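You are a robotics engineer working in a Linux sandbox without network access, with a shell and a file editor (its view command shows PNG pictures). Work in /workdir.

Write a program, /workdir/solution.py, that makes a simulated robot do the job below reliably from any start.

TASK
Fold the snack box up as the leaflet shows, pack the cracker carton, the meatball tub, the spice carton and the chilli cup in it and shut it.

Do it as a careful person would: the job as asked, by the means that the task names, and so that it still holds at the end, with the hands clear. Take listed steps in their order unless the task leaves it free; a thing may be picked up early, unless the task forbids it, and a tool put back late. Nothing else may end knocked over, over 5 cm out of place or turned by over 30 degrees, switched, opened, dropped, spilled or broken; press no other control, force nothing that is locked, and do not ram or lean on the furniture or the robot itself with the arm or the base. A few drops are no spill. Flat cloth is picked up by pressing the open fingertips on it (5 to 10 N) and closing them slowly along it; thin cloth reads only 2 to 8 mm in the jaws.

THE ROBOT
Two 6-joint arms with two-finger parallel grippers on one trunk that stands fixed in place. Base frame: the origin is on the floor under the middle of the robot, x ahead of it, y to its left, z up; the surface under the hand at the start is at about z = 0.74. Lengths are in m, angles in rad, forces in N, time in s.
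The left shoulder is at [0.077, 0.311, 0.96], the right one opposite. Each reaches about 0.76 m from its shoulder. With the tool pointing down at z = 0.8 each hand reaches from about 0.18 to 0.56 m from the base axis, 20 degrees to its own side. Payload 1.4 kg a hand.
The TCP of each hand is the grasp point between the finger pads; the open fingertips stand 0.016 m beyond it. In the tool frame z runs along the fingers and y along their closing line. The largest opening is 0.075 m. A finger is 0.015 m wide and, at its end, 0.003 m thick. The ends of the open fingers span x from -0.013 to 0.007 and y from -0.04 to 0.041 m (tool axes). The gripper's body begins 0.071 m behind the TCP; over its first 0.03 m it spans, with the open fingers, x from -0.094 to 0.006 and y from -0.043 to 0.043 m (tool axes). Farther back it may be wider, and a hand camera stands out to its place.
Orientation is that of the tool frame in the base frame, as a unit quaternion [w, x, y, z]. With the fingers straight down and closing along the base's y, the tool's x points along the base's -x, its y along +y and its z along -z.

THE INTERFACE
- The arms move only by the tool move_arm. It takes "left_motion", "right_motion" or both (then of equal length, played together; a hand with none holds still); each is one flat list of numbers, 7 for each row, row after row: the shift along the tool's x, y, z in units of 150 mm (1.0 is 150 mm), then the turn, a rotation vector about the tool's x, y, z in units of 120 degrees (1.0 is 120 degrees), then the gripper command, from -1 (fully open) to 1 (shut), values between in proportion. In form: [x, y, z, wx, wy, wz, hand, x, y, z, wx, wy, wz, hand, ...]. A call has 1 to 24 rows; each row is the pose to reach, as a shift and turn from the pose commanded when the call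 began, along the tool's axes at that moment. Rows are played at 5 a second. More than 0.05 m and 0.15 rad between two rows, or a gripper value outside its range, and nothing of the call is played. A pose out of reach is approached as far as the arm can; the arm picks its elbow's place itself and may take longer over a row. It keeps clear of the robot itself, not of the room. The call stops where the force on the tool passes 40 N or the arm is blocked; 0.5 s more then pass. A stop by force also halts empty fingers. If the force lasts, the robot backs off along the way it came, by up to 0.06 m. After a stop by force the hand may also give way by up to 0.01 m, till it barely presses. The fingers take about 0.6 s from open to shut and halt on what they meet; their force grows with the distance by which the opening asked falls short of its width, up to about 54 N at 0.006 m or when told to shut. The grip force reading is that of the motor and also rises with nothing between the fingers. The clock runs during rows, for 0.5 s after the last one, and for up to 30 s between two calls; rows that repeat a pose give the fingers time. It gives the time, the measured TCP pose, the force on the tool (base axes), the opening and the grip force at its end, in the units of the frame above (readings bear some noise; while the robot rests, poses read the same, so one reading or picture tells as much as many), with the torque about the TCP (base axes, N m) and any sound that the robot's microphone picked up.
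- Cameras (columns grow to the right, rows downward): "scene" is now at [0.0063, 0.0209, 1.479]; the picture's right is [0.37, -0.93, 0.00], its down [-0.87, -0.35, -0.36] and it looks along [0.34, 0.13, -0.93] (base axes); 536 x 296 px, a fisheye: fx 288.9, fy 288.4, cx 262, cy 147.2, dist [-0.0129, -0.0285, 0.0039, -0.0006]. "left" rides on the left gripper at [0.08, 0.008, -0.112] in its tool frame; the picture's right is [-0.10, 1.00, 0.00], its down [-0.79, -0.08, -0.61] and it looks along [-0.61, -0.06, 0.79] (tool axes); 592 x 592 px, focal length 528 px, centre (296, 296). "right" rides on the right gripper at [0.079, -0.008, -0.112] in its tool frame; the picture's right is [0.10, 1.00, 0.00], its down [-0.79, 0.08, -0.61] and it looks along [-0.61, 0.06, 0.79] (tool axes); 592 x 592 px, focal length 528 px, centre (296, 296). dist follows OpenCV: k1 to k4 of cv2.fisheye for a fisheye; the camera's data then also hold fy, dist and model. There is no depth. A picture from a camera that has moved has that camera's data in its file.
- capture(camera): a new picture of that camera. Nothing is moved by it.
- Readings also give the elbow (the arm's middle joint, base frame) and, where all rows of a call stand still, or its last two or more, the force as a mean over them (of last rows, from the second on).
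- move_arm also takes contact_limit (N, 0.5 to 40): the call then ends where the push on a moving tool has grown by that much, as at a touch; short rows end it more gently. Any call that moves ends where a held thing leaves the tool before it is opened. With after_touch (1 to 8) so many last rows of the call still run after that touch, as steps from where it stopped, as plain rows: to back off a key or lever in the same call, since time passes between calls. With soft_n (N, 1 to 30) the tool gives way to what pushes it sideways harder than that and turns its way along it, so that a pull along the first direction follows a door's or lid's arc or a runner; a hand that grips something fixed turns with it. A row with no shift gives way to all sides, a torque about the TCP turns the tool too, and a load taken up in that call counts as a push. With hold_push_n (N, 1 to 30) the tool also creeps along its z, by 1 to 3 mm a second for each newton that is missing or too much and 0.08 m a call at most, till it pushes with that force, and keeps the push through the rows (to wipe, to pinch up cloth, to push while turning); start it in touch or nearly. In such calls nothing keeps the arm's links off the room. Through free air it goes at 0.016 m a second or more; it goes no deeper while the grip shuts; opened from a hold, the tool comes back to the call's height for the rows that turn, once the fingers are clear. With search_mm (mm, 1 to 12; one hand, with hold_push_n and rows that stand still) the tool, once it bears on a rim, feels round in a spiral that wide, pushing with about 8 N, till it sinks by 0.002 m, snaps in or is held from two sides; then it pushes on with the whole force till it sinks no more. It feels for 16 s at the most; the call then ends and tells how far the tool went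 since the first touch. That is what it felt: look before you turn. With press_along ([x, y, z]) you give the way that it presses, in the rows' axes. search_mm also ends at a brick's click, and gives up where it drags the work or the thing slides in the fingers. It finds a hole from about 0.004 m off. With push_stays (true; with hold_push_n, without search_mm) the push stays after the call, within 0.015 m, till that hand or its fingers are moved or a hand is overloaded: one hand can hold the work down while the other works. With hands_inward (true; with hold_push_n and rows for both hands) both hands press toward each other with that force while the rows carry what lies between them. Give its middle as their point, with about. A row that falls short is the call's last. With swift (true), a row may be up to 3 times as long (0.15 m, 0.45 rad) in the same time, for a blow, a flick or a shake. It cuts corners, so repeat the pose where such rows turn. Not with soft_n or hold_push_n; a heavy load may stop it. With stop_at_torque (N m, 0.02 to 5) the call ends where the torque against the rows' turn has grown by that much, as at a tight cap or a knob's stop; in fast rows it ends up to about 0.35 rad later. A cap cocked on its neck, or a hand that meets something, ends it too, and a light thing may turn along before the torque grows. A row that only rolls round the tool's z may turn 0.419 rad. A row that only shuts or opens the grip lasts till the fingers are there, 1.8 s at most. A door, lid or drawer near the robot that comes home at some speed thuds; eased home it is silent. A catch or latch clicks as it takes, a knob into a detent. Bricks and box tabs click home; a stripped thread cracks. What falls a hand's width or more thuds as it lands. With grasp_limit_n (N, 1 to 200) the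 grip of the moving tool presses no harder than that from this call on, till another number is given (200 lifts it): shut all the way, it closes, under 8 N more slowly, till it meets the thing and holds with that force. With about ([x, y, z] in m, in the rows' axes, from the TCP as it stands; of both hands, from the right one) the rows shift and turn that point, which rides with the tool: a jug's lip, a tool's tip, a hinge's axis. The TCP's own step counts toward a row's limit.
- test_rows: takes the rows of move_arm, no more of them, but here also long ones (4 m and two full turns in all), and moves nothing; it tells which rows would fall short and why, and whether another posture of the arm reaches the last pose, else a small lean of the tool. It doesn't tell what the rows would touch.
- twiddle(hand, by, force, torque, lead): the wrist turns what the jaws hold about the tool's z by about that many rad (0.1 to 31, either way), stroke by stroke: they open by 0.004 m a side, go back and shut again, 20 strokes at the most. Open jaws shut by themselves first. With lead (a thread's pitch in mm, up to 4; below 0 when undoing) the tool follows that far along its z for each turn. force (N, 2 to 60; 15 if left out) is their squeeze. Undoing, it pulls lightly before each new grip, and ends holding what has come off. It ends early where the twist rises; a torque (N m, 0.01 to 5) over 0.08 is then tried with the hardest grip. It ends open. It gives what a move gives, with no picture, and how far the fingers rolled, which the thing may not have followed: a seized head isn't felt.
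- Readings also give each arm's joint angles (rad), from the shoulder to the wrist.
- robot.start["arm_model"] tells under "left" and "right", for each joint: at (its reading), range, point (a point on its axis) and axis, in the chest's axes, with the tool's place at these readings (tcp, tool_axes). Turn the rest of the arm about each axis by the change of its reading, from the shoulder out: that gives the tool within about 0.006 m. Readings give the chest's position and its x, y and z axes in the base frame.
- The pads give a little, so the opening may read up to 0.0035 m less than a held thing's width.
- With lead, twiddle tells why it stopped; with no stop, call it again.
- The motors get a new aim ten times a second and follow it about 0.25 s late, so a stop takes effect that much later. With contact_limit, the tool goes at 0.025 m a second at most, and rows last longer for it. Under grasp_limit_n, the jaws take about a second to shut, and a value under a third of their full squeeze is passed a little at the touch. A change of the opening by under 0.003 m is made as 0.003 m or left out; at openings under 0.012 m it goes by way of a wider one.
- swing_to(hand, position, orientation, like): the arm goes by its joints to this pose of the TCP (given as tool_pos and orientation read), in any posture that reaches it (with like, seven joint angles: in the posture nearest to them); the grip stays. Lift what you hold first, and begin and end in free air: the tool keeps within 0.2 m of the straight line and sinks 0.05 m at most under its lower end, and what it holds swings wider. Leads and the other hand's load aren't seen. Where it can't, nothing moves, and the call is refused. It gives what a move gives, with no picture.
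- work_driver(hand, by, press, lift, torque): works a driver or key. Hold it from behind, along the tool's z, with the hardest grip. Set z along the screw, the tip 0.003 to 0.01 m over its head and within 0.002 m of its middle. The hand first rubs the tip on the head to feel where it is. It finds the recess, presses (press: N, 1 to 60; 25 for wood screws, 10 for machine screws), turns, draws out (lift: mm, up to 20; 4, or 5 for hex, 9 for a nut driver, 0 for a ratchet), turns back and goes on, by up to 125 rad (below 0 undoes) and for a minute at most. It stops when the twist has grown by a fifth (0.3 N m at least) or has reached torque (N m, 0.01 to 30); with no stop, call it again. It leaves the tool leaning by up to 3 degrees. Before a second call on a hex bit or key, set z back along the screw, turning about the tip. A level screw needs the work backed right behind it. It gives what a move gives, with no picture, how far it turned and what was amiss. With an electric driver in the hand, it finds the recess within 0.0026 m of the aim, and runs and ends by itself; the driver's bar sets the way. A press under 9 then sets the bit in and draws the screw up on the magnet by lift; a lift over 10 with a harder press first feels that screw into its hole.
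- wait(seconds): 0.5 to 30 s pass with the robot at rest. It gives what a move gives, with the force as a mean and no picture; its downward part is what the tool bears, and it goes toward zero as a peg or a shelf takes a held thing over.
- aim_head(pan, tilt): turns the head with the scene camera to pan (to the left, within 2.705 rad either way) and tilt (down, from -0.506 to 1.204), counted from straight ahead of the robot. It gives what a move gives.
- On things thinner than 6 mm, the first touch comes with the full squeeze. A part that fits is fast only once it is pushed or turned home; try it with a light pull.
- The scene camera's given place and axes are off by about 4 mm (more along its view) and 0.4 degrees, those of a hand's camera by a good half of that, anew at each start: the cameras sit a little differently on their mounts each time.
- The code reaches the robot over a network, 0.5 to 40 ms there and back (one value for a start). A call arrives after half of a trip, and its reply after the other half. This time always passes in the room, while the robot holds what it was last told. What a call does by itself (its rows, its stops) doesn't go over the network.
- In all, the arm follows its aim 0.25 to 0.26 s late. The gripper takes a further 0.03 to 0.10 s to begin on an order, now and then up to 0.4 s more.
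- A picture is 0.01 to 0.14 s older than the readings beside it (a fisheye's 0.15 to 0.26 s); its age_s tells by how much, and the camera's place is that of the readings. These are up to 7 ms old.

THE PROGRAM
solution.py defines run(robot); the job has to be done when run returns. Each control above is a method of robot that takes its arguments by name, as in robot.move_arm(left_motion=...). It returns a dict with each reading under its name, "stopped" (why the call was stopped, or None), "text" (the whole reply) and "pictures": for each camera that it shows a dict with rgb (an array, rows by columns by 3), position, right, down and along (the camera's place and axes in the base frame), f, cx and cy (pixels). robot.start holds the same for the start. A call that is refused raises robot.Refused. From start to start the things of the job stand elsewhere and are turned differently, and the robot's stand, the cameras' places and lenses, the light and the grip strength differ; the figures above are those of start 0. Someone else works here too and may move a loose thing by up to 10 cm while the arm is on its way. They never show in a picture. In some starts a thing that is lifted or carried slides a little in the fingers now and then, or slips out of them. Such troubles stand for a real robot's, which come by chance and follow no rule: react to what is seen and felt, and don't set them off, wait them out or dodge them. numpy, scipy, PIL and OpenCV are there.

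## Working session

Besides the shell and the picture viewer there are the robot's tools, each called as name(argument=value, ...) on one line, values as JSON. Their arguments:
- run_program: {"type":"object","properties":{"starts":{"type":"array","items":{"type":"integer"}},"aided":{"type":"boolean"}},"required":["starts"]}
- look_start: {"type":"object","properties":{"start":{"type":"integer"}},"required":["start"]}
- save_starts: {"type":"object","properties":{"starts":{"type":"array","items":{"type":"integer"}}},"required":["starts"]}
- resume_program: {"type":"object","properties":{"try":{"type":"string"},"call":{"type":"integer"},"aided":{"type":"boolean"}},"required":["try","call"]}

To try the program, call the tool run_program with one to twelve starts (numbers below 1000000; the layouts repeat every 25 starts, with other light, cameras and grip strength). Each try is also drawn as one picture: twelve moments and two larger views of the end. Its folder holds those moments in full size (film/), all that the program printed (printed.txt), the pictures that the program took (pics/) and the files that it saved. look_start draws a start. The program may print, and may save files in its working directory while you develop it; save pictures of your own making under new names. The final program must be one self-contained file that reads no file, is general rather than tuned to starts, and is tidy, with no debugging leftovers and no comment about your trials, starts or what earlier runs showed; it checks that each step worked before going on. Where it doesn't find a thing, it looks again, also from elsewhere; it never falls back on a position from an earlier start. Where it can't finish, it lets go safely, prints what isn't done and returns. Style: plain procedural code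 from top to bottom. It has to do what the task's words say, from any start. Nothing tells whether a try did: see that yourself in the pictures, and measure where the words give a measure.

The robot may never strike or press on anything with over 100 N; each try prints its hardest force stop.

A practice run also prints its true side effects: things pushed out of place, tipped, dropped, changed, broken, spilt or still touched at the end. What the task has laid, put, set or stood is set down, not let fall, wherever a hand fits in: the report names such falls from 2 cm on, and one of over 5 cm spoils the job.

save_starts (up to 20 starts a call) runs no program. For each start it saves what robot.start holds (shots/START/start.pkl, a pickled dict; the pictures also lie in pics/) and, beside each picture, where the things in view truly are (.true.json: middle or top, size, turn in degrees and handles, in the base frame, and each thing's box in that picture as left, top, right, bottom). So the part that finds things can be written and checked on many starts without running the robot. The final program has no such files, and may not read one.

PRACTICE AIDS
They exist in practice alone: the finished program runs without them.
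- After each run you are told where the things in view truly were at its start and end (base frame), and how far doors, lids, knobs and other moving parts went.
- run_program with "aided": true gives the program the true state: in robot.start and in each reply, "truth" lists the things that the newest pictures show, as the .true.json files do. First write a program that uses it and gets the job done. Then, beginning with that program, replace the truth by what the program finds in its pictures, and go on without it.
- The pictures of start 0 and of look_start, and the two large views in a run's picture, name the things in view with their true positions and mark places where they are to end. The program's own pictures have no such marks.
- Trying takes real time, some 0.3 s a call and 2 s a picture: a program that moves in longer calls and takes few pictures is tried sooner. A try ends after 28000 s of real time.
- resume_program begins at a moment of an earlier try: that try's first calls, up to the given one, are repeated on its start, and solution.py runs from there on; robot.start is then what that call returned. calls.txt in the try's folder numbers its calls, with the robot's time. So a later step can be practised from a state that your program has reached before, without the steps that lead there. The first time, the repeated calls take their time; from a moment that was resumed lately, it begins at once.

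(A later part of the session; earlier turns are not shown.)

```bash
cd /workdir && python3 tools/lv.py 091 4 363 382 Sf,FW,WT,IW; echo; python3 tools/lv.py 091 23 352 420 Sf,Sn,Eff,Efn,FW,WT,IW l | cut -d' ' -f1,3-
```

```text
363 147>close_on: |r 97 -50 26 (0 -0 1) F 0.3 0.5 -0.6 w2.1 g52 | Sf=78 FW=0 WT=-0 IW=0 b 367 -236 1
364 147>raise_fro |r 95 -53 49 (-1 -0 -3) F 0.2 -0.1 0.8 w2.1 g52 | Sf=75 FW=0 WT=-0 IW=0 b 366 -236 1
367 147>raise_fro |l -1 172 9 (-1 4 -4) F 0.2 -0.7 -0.5 w0.0 g40 | Sf=74 FW=-2 WT=-0 IW=0 b 367 -237 1
368 147>raise_fro |r 93 -52 23 (-0 -2 -2) F -0.0 0.2 -13.3 w2.1 g52 | Sf=86 FW=8 WT=4 IW=4 b 367 -237 1
369 147>work:320 |l -1 173 9 (-1 9 -9) F -0.5 -0.4 2.0 w0.0 g40 |r 92 -52 23 (-1 -2 -2) F 0.0 0.5 -13.6 w2.1 g51 | Sf=86 FW=9 WT=5 IW=4 b 367 -237 1
370 147>work:320 |l -1 172 12 (-1 8 -6) F -0.1 -2.3 1.3 w0.0 g40 |r 92 -52 22 (-1 -2 -2) F -0.0 0.6 -13.2 w2.1 g52 | Sf=86 FW=9 WT=6 IW=5 b 367 -237 1
371 147>work:320 |l -1 171 12 (-1 7 -6) F 0.3 -4.0 0.7 w0.0 g40 |r 92 -52 23 (-1 -2 -2) F -0.1 0.7 -13.1 w2.1 g52 | Sf=86 FW=9 WT=6 IW=5 b 367 -237 1
372 147>work:320 |l -1 171 13 (-1 7 -5) F 0.6 -5.5 0.0 w0.0 g40 |r 92 -52 23 (-1 -2 -2) F -0.2 0.8 -13.1 w2.1 g52 | Sf=86 FW=9 WT=6 IW=6 b 367 -237 1
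373 147>work:320 |l -2 166 22 (-2 8 -5) F 1.9 -8.6 -2.4 w0.0 g40 |r 93 -53 23 (-1 -3 -2) F -0.2 1.2 -13.7 w2.1 g52 | Sf=86 FW=9 WT=11 IW=11 b 367 -238 1
374 147>work:320 |l -3 167 19 (-3 9 -8) F 2.0 -7.7 -2.6 w0.0 g40 |r 93 -53 23 (-1 -3 -2) F -0.3 1.5 -13.4 w2.1 g52 | Sf=86 FW=8 WT=11 IW=11 b 367 -238 1
375 147>work:320 |l -2 167 19 (-2 10 -8) F 2.2 -7.7 -2.7 w0.0 g40 |r 93 -53 23 (-1 -3 -2) F -0.3 1.8 -13.4 w2.1 g53 | Sf=86 FW=8 WT=11 IW=11 b 367 -239 1
376 147>work:320 |l -2 167 18 (-2 10 -8) F 2.2 -7.5 -2.7 w0.0 g40 |r 92 -53 23 (-1 -3 -2) F -0.2 2.2 -13.8 w2.1 g52 | Sf=86 FW=8 WT=11 IW=10 b 367 -239 1
377 147>work:320 |l -2 166 20 (-2 15 -15) F 1.5 -6.5 -1.2 w0.0 g40 |r 92 -52 23 (-1 -2 -2) F -0.1 2.7 -13.8 w2.1 g52 | Sf=86 FW=9 WT=11 IW=10 b 367 -239 1
378 147>work:320 |l -2 164 25 (-2 13 -10) F 1.6 -7.8 -1.6 w0.0 g40 |r 92 -52 23 (-1 -2 -2) F -0.0 3.0 -13.7 w2.1 g51 | Sf=86 FW=10 WT=13 IW=12 b 367 -239 1
379 147>work:320 |l -2 164 25 (-2 13 -10) F 1.8 -8.2 -2.0 w0.0 g40 |r 93 -52 23 (-0 -2 -2) F 0.0 3.4 -13.8 w2.1 g52 | Sf=86 FW=10 WT=13 IW=12 b 367 -239 1
380 147>work:320 |l -2 164 25 (-2 13 -10) F 1.7 -8.0 -1.9 w0.0 g40 |r 93 -52 23 (-1 -2 -2) F 0.1 3.7 -13.7 w2.1 g52 | Sf=86 FW=10 WT=13 IW=12 b 367 -239 1
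381 20>let_go:63 |l -12 178 67 (-0 -1 1) F -0.4 0.3 0.5 w0.0 g40 | Sf=86 FW=-0 WT=0 IW=0 b 366 -239 1
382 20>let_go:59 |r 92 -53 26 (-0 -1 3) F 0.1 0.5 -0.9 w2.1 g52 | Sf=86 FW=-0 WT=0 IW=0 b 367 -239 1

354 |l -0 171 13 (-0 3 -0) F 0.3 -0.9 -1.3 w0.0 g37 | Sf=73 Sn=78 Eff=76 Efn=76 FW=-1 WT=-0 IW=0 b 370 -304 1
355 |l -3 175 7 (-3 7 -6) F 0.1 -0.7 0.3 w0.0 g37 | Sf=85 Sn=78 Eff=76 Efn=76 FW=8 WT=5 IW=4 b 366 -302 1
356 |l -3 174 8 (-3 10 -10) F 0.8 -2.2 0.1 w0.0 g37 | Sf=85 Sn=78 Eff=76 Efn=76 FW=8 WT=4 IW=4 b 366 -302 1
357 |l -3 173 8 (-3 9 -10) F 1.4 -3.6 0.1 w0.0 g37 | Sf=85 Sn=78 Eff=76 Efn=76 FW=8 WT=5 IW=4 b 366 -302 1
358 |l -3 173 9 (-3 9 -9) F 1.9 -4.9 -0.0 w0.0 g37 | Sf=85 Sn=78 Eff=76 Efn=76 FW=8 WT=5 IW=4 b 366 -302 1
359 |l 0 169 15 (0 5 -3) F 2.2 -6.2 -0.7 w0.0 g37 | Sf=86 Sn=78 Eff=76 Efn=76 FW=10 WT=7 IW=6 b 368 -304 0
360 |l -0 166 20 (-0 8 -6) F 2.5 -7.0 -1.4 w0.0 g36 | Sf=86 Sn=78 Eff=76 Efn=76 FW=10 WT=10 IW=9 b 368 -305 0
361 |l -0 166 20 (-0 8 -6) F 2.1 -6.7 -1.6 w0.0 g37 | Sf=86 Sn=78 Eff=76 Efn=76 FW=10 WT=10 IW=9 b 368 -305 0
362 |l -1 165 20 (-1 8 -6) F 2.1 -6.9 -1.9 w0.0 g37 | Sf=86 Sn=78 Eff=76 Efn=76 FW=10 WT=10 IW=9 b 368 -305 0
363 |l -0 165 20 (-0 8 -6) F 1.9 -6.8 -2.0 w0.0 g37 | Sf=86 Sn=78 Eff=76 Efn=76 FW=10 WT=10 IW=9 b 368 -305 0
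364 |l -1 164 22 (-1 13 -13) F 1.3 -5.8 -0.7 w0.0 g37 | Sf=86 Sn=78 Eff=76 Efn=76 FW=11 WT=10 IW=10 b 369 -305 1
365 |l -1 158 32 (-1 7 -3) F 1.8 -7.8 -2.2 w0.0 g37 | Sf=86 Sn=78 Eff=76 Efn=76 FW=12 WT=16 IW=14 b 369 -306 1
366 |l -1 158 31 (-1 7 -4) F 1.8 -7.4 -2.7 w0.0 g36 | Sf=86 Sn=78 Eff=76 Efn=76 FW=13 WT=16 IW=14 b 369 -306 1
367 |l -1 159 28 (-1 8 -7) F 1.6 -6.9 -2.4 w0.0 g36 | Sf=86 Sn=78 Eff=76 Efn=76 FW=11 WT=16 IW=14 b 369 -306 1
368 |l -2 158 31 (-2 13 -11) F 1.4 -7.0 -2.0 w0.0 g37 | Sf=86 Sn=78 Eff=76 Efn=76 FW=10 WT=19 IW=14 b 369 -306 1
369 |l -2 148 38 (-2 4 -3) F 1.4 -6.0 -1.9 w0.0 g37 | Sf=86 Sn=78 Eff=76 Efn=76 FW=10 WT=33 IW=14 b 369 -306 1
370 |l -0 135 49 (-0 -2 1) F 1.0 -4.6 -1.2 w0.0 g37 | Sf=86 Sn=78 Eff=76 Efn=76 FW=19 WT=40 IW=12 b 369 -306 1
371 |l 0 131 54 (0 -0 -1) F 0.2 -2.7 0.1 w0.0 g37 | Sf=86 Sn=78 Eff=76 Efn=76 FW=24 WT=40 IW=11 b 369 -306 1
372 |l -0 128 57 (-0 6 -4) F 0.2 -3.2 0.1 w0.0 g36 | Sf=85 Sn=78 Eff=76 Efn=76 FW=28 WT=39 IW=10 b 369 -306 1
373 |l -1 124 60 (-1 2 -1) F 0.6 -3.7 -0.3 w0.0 g37 | Sf=85 Sn=78 Eff=78 Efn=76 FW=32 WT=39 IW=10 b 369 -306 1
374 |l -0 106 74 (-0 -7 6) F 0.8 -3.0 -0.7 w0.0 g36 | Sf=86 Sn=77 Eff=84 Efn=78 FW=53 WT=32 IW=7 b 369 -306 1
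375 |l 1 108 73 (1 -5 5) F 0.5 -2.2 -0.6 w0.0 g37 | Sf=86 Sn=77 Eff=84 Efn=77 FW=52 WT=31 IW=6 b 369 -306 1
376 |l 2 115 67 (2 2 -1) F -0.3 -1.4 0.3 w0.0 g37 | Sf=86 Sn=77 Eff=83 Efn=76 FW=48 WT=29 IW=6 b 369 -306 1
377 |l -0 107 71 (-0 3 -0) F -0.8 -1.2 0.8 w0.0 g36 | Sf=86 Sn=76 Eff=84 Efn=77 FW=54 WT=29 IW=6 b 369 -306 1
378 |l -1 97 75 (-1 2 1) F -0.4 -1.9 0.1 w0.0 g36 | Sf=86 Sn=74 Eff=86 Efn=80 FW=62 WT=29 IW=6 b 368 -306 1
379 |l -1 84 78 (-1 -1 3) F -0.1 -2.2 -0.5 w0.0 g37 | Sf=86 Sn=74 Eff=87 Efn=84 FW=72 WT=29 IW=5 b 368 -306 1
380 |l -1 73 79 (-1 -2 3) F -0.3 -1.2 0.0 w0.0 g37 | Sf=86 Sn=74 Eff=88 Efn=87 FW=82 WT=28 IW=5 b 368 -306 1
381 |l -1 73 79 (-1 -2 3) F -0.5 -1.0 0.2 w0.0 g37 | Sf=88 Sn=74 Eff=89 Efn=87 FW=82 WT=28 IW=5 b 368 -306 1
382 |l -3 89 65 (-3 14 -11) F 0.2 -1.8 0.3 w0.0 g37 | Sf=88 Sn=74 Eff=88 Efn=83 FW=70 WT=22 IW=2 b 368 -220 1
383 |l -3 89 65 (-3 14 -11) F 0.1 -1.7 0.4 w0.0 g37 | Sf=89 Sn=74 Eff=88 Efn=83 FW=70 WT=22 IW=2 b 368 -219 1
384 |l -3 76 84 (-3 3 -9) F -0.9 -0.7 2.2 w0.0 g37 | Sf=89 Sn=73 Eff=89 Efn=86 FW=78 WT=22 IW=2 b 368 -219 1
385 |l -4 62 89 (-4 -2 -1) F 0.1 -2.0 -0.8 w5.9 g0 | Sf=89 Sn=73 Eff=89 Efn=89 FW=86 WT=25 IW=3 b 368 -219 1
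386 |l -4 49 86 (-4 -4 3) F 0.1 -1.1 -1.6 w24.8 g0 | Sf=89 Sn=73 Eff=90 Efn=98 FW=90 WT=31 IW=6 b 368 -219 1
387 |l -5 40 77 (-5 -6 3) F 0.4 -1.4 -3.9 w44.6 g0 | Sf=89 Sn=74 Eff=90 Efn=103 FW=91 WT=44 IW=12 b 368 -219 1
388 |l -4 35 68 (-4 -6 3) F 0.2 -0.3 -4.3 w54.8 g0 | Sf=89 Sn=78 Eff=90 Efn=108 FW=90 WT=58 IW=12 b 368 -219 1
389 |l -3 33 55 (-3 -5 1) F -0.0 1.2 -4.9 w54.8 g1 | Sf=89 Sn=87 Eff=90 Efn=109 FW=90 WT=77 IW=13 b 368 -219 1
390 |l -3 34 49 (-3 -5 5) F 0.3 2.1 -3.4 w50.2 g1 | Sf=89 Sn=92 Eff=90 Efn=107 FW=90 WT=88 IW=13 b 368 -219 1
391 |l -3 35 48 (-3 -4 4) F 0.7 1.6 -5.9 w50.2 g1 | Sf=89 Sn=92 Eff=90 Efn=107 FW=90 WT=88 IW=13 b 368 -219 1
392 |l -3 35 47 (-3 -3 4) F 0.7 2.0 -6.6 w50.2 g1 | Sf=89 Sn=92 Eff=90 Efn=106 FW=90 WT=88 IW=13 b 368 -219 1
393 |l -3 35 47 (-3 -3 4) F 1.0 1.7 -8.5 w50.2 g1 | Sf=89 Sn=92 Eff=90 Efn=106 FW=90 WT=88 IW=14 b 368 -219 1
394 |l -2 34 47 (-2 -5 11) F 1.5 -0.3 -8.5 w43.9 g0 | Sf=89 Sn=92 Eff=90 Efn=106 FW=90 WT=88 IW=14 b 368 -219 1
395 |l -3 34 46 (-3 -5 10) F 0.8 0.4 -9.1 w43.9 g0 | Sf=89 Sn=92 Eff=90 Efn=105 FW=90 WT=88 IW=15 b 368 -219 1
396 |l -3 34 46 (-3 -5 10) F 1.1 -0.0 -11.8 w43.9 g0 | Sf=89 Sn=92 Eff=90 Efn=105 FW=90 WT=88 IW=15 b 368 -219 1
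397 |l -3 35 44 (-3 -4 8) F 1.5 -0.4 -14.3 w43.9 g0 | Sf=89 Sn=92 Eff=90 Efn=104 FW=90 WT=88 IW=16 b 368 -219 1
398 |l -2 35 45 (-2 -9 17) F 2.2 -0.9 -10.7 w39.9 g5 | Sf=89 Sn=92 Eff=90 Efn=104 FW=90 WT=88 IW=17 b 368 -219 1
399 |l -3 35 44 (-3 -9 16) F 1.4 -0.4 -12.6 w39.6 g4 | Sf=89 Sn=92 Eff=90 Efn=104 FW=90 WT=87 IW=19 b 368 -219 1
400 |l -4 36 42 (-4 -8 14) F 2.2 -1.3 -17.3 w39.6 g3 | Sf=89 Sn=92 Eff=90 Efn=103 FW=90 WT=86 IW=21 b 368 -219 1
401 |l -4 38 39 (-4 -6 11) F 0.9 -0.1 -15.9 w38.9 g0 | Sf=89 Sn=92 Eff=90 Efn=102 FW=90 WT=82 IW=31 b 368 -219 1
402 |l -2 38 39 (-2 -10 17) F 1.2 -0.2 -9.2 w36.3 g8 | Sf=89 Sn=92 Eff=90 Efn=100 FW=90 WT=80 IW=37 b 368 -219 1
403 |l -3 44 23 (-3 -4 1) F 0.3 0.2 -9.7 w35.0 g0 | Sf=90 Sn=90 Eff=90 Efn=91 FW=90 WT=96 IW=48 b 368 -219 1
404 |l -5 48 6 (-5 -5 -11) F -0.8 2.1 -1.8 w30.0 g1 | Sf=90 Sn=90 Eff=90 Efn=91 FW=90 WT=96 IW=62 b 368 -219 1
405 |l -3 75 6 (-3 -8 -10) F -1.5 2.5 2.0 w25.4 g12 | Sf=90 Sn=90 Eff=90 Efn=90 FW=89 WT=96 IW=64 b 368 -218 1
406 |l -3 76 7 (-3 -7 -9) F -1.8 3.0 2.4 w24.8 g10 | Sf=90 Sn=90 Eff=90 Efn=90 FW=89 WT=94 IW=66 b 368 -218 0
407 |l -2 77 9 (-2 -6 -9) F -0.8 2.3 1.2 w24.8 g9 | Sf=90 Sn=90 Eff=90 Efn=90 FW=89 WT=94 IW=67 b 369 -216 0
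408 |l -1 66 14 (-1 -12 -6) F -0.8 2.4 2.9 w24.4 g9 | Sf=92 Sn=90 Eff=90 Efn=90 FW=89 WT=93 IW=68 b 369 -215 0
409 |l -14 83 40 (-14 5 -35) F -1.1 2.0 10.4 w24.4 g8 | Sf=92 Sn=89 Eff=90 Efn=90 FW=89 WT=92 IW=68 b 353 -197 -1
411 |l -14 86 27 (-14 11 -25) F 0.6 0.7 3.8 w23.8 g13 | Sf=91 Sn=89 Eff=90 Efn=90 FW=89 WT=91 IW=70 b 353 -195 -1
412 |l -14 86 28 (-14 11 -24) F 0.5 0.7 0.4 w23.4 g11 | Sf=92 Sn=89 Eff=90 Efn=90 FW=89 WT=90 IW=72 b 353 -195 -1
413 |l -14 86 27 (-14 11 -25) F 0.2 1.2 -1.8 w23.1 g10 | Sf=91 Sn=89 Eff=90 Efn=90 FW=89 WT=89 IW=73 b 353 -195 -1
414 |l -16 87 23 (-16 12 -29) F -0.3 2.0 -3.9 w22.4 g7 | Sf=90 Sn=89 Eff=90 Efn=90 FW=89 WT=88 IW=75 b 352 -195 -1
415 |l -17 88 19 (-17 13 -33) F -0.5 2.5 -5.9 w21.8 g12 | Sf=89 Sn=89 Eff=90 Efn=90 FW=89 WT=86 IW=78 b 352 -195 -1
416 |l -20 85 16 (-3 -4 -4) F 0.2 1.7 2.4 w21.1 g8 | Sf=89 Sn=89 Eff=90 Efn=90 FW=89 WT=83 IW=82 b 351 -196 -1
417 |l -17 82 21 (-0 -6 1) F 0.5 0.9 -0.0 w42.2 g1 | Sf=88 Sn=88 Eff=89 Efn=89 FW=88 WT=80 IW=67 b 351 -197 -1
418 |l -26 92 68 (-0 -0 0) F 0.0 -0.1 -0.2 w41.9 g0 | Sf=84 Sn=79 Eff=83 Efn=79 FW=53 WT=55 IW=45 b 349 -198 0
419 |l -26 92 68 (-0 -0 0) F 0.0 -0.1 -0.1 w41.9 g0 | Sf=88 Sn=78 Eff=86 Efn=78 FW=51 WT=54 IW=45 b 349 -199 1
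420 |l -26 92 68 (-0 -0 0) F 0.0 -0.1 -0.2 w41.9 g0 | Sf=78 Sn=78 Eff=78 Efn=78 FW=51 WT=54 IW=45 b 349 -199 1
```

```bash
cd /workdir && cat exp/i4.py exp/i5.py; grep -n "def both" -A28 exp/ops.py; grep -n "def push" -A22 exp/*.py | head -50
```

```text
import sys; sys.path.insert(0,'/workdir/exp')
from h6 import *
h='right'; l='left'
G=lambda a,**k:wallgrip(1,-50,-22,0,a,**k)
def fw_up():
    a=S['angles']['far side']
    swing(h,G(a,w=30,sq=0,up=45)); move(h,[G(a,w=30,sq=0,up=40),G(a,w=30,sq=0)])
    move(h,[G(a)],rest=3,grasp_limit_n=40); rep(h,'pinch')
    g=G(a); piv=from_box([0,-324,0]); T=rot(rot(Z,S['box'][1])@X,4.5)
    move(h,[dict(g,tip=piv+T@(g['tip']-piv)+6*Z,axes=T@g['axes'])],step=10); rep(h,'lifted')
    R=tilted(-30,42,90)
    swing(l,at([0,215,60],R,0)); move(l,[at([0,205,15],R,0),at([0,200,3],R,0),at([0,168,3],R,0)],step=10); rep(l,'under')
    move(h,[g,G(86,F=(0,0,-14))],step=10); rep(h,'down'); mark('under')
    def go(P,**k):
        m=both(l,steps(S['aim'][l],P,14,8),close=4,**k)
        if m>14: raise Exception('stuck')
    T=lambda y,z,ly:at([0,y,z],tilted(-30,ly,90),0)
    go([T(164,18,42),T(151,35,42)]); go([T(131,55,40)]); go([T(113,68,36)]); go([T(95,74,33)]); go([T(75,76,30)]); cap('left'); mark('fw')
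def sig(s,ly,w,F,u=172):
    wt=min(90,0.85*s); return iw(90,wt,s-wt,ly,w,u,F=F,off=1.5)
def roll():
    move(h,[G(89,F=(0,0,-16))],step=10); rep(h,'up')
    move(l,[sig(15,28,0,2,174)]); rep(l,'',-1)
    for P in ([(28,28,5,3),(45,22,25,3)],[(60,16,45,5),(75,10,55,5)],[(90,5,55,6)],[(105,0,50,4)],[(118,0,47,5)]):
        m=shove(l,[sig(*p) for p in P],most=12); cap('left'); print(angles())
        if m>14: raise Exception('stuck')
    mark('118')
    R=tilted(-30,0,90)
    for z,w,F in((28,36,6),(22,27,4),(17,18,3),(15,9,2)):
        move(l,[at([0,83,z],R,w,1,(0,0,-F))],step=5,rest=1,grasp_limit_n=40); cap('left'); rep(l,w,1)
    move(l,[at([0,83,15],R,9,1,(0,0,-2),9)],rest=3); cap('left'); rep(l,w,1)
    mark('rolled')
    move(l,[at([0,92,15],R,30,1)],rest=2); rep(l,'open',1); move(l,[at([0,92,80],R,30,1)]); cap('left'); print(angles()); 
    move(h,[G(88,w=30,sq=0)],rest=2); move(h,[G(88,w=30,sq=0,up=50)]); truth('scene'); print(angles()); mark('free')
def run(robot):
    start(robot,('068',179))
    try: fw_up(); roll()
    except Exception as e: print('FAIL',e)
    finally: finish()
import sys; sys.path.insert(0,'/workdir/exp')
from i4 import *
def roll():
    move(h,[G(89,F=(0,0,-16))],step=10); rep(h,'up')
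    move(l,[sig(15,28,0,2,174)]); rep(l,'',-1)
    for P in ([(28,28,5,3),(45,22,25,3)],[(60,16,45,5),(75,10,55,5)],[(90,5,55,6)],[(105,0,50,4)]):
        m=shove(l,[sig(*p,u=174) for p in P],most=12)
        if m>14: raise Exception('stuck')
    mark('105')
    R=tilted(-30,0,90)
    for z,w in((36,44),(28,39),(22,35),(17,30)):
        shove(l,[at([0,83-w,z],R,w,-1,(0,0,-6))],most=15,close=2); cap('left'); print(angles())
    for w in(22,15,9):
        move(l,[at([0,83,16],R,w,1,(0,0,-3))],step=5,rest=1,grasp_limit_n=40,persist=1); cap('left'); rep(l,w,1)
    move(l,[at([0,83,15],R,9,1,(0,0,-2),9)],rest=3); cap('left'); rep(l,w,1)
    mark('rolled')
    move(l,[at([0,92,15],R,30,1)],rest=2); rep(l,'open',1); move(l,[at([0,92,80],R,30,1)]); cap('left'); print(angles()); 
    move(h,[G(88,w=30,sq=0)],rest=2); move(h,[G(88,w=30,sq=0,up=50)]); truth('scene'); print(angles()); mark('free')
def run(robot):
    start(robot,('069',206))
    try: roll()
    except Exception as e: print('FAIL',e)
    finally: finish()
25:def both(h,way,**k):
26-    m=work({h:way,OTHER[h]:[S['aim'][OTHER[h]]]*len(way)},**k); rep(h,'miss %.1f'%m,way[-1]['finger']); return m
27-def sweep(h,name,along,roll,N=5,w=60):
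28-    pt,out,hinge,L,th=edge_frame(name,along); az=bearing(out); f=1 if roll==0 else -1
29-    c=lambda a:np.cos(np.radians(a)); s=lambda a:np.sin(np.radians(a))
30-    R=lean(az,5,roll); z0=max(1.5,L*s(th)-12)
31-    move(h,[at(pt(L*c(th)+10,50),R,w,f),at(pt(L*c(th)+10,z0+8),R,w,f)]); move(h,[at(pt(L*c(th)+10,z0),R,w,f)],step=4)
32-    move(h,[at(pt(L*c(th),z0),R,w,f,-N*out)],step=4); rep(h,'edge',f)
33-    both(h,[at(pt(L*c(a),z0+L*(s(a)-s(th))),R,w,f,-N*c(a)*(c(a)*out+s(a)*Z)) for a in np.linspace(th,65,7)[1:]],close=6)
34-    both(h,[at(pt(38*c(a)+s(a),1+38*s(a)-c(a)),lean(az,0,roll),w,f) for a in(75,90,105,120,132,142)])
35-    move(h,[at(pt(38*c(a)+s(a),1+38*s(a)-c(a)),lean(az,0,roll),w,f) for a in(130,110,90,70)],step=5)
36-    move(h,[at(pt(16,65),lean(az,0,roll),w,f)]); print('rest',angles()); truth()
37-def hold(h,spot,axes,F=12,w=0):
38-    swing(h,at([*spot,70],axes,w)); press(h,spot,axes,F,w)
39-def park(h):
40-    lift_off(h,70); swing(h,PARK[h])
41-def ratchet(h,name,along,roll,N=6,Fd=16,amax=45):
42-    pt,out,hinge,L,th=edge_frame(name,along); az=bearing(out); f=-1 if roll==0 else 1
43-    R=lambda a:lean(az,-a,roll); reach_=L*np.cos(np.radians(th)); s=min(20,66-reach_); w=min(74,s+reach_+8)
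44-    swing(h,at(pt(-s,70),R(0),w,f)); move(h,[at(pt(-s,60),R(0),w,f)],rest=2,grasp_limit_n=N)
45-    move(h,[at(pt(-s,12),R(0),w,f)]); move(h,[at(pt(-s,2),R(0),w,f,(0,0,-4)),at(pt(-s,2),R(-2),w,f,(0,0,-Fd))],step=5); rep(h,'in',f)
46-    move(h,[at(pt(-s,2),R(-2),s+reach_,f,(0,0,-Fd),8)],rest=3); rep(h,'shut',f)
47-    for a in list(np.linspace(0,amax,4)[1:])+[amax]*4:
48-        w=read_width(h); u=to_box(read_tip(h,f))@out-hinge
49-        move(h,[at(pt(u,2),R(a),max(w-5,2),f,(0,0,-Fd),10)],rest=1); rep(h,a,f)
50-        if a==amax and read_width(h)>w-2: break
51-    t=to_box(read_tip(h,f))*[1,1,0]; w=read_width(h)
52-    move(h,[at(t+2*Z,R(a),w+3,f,(0,0,-6)),at(t+2*Z,R(a/2),min(w+20,74),f,(0,0,-4)),at(t+2*Z,R(0),min(w+40,74),f),at(t+60*Z,R(0),min(w+40,74),f)],step=15); print('rest',angles()); truth()
53-CAM={'left':(vec(80,8,-112),unit(vec(-0.61,-0.06,0.79)),unit(vec(-0.10,1,0))),'right':(vec(79,-8,-112),unit(vec(-0.61,0.06,0.79)),unit(vec(0.10,1,0)))}
```

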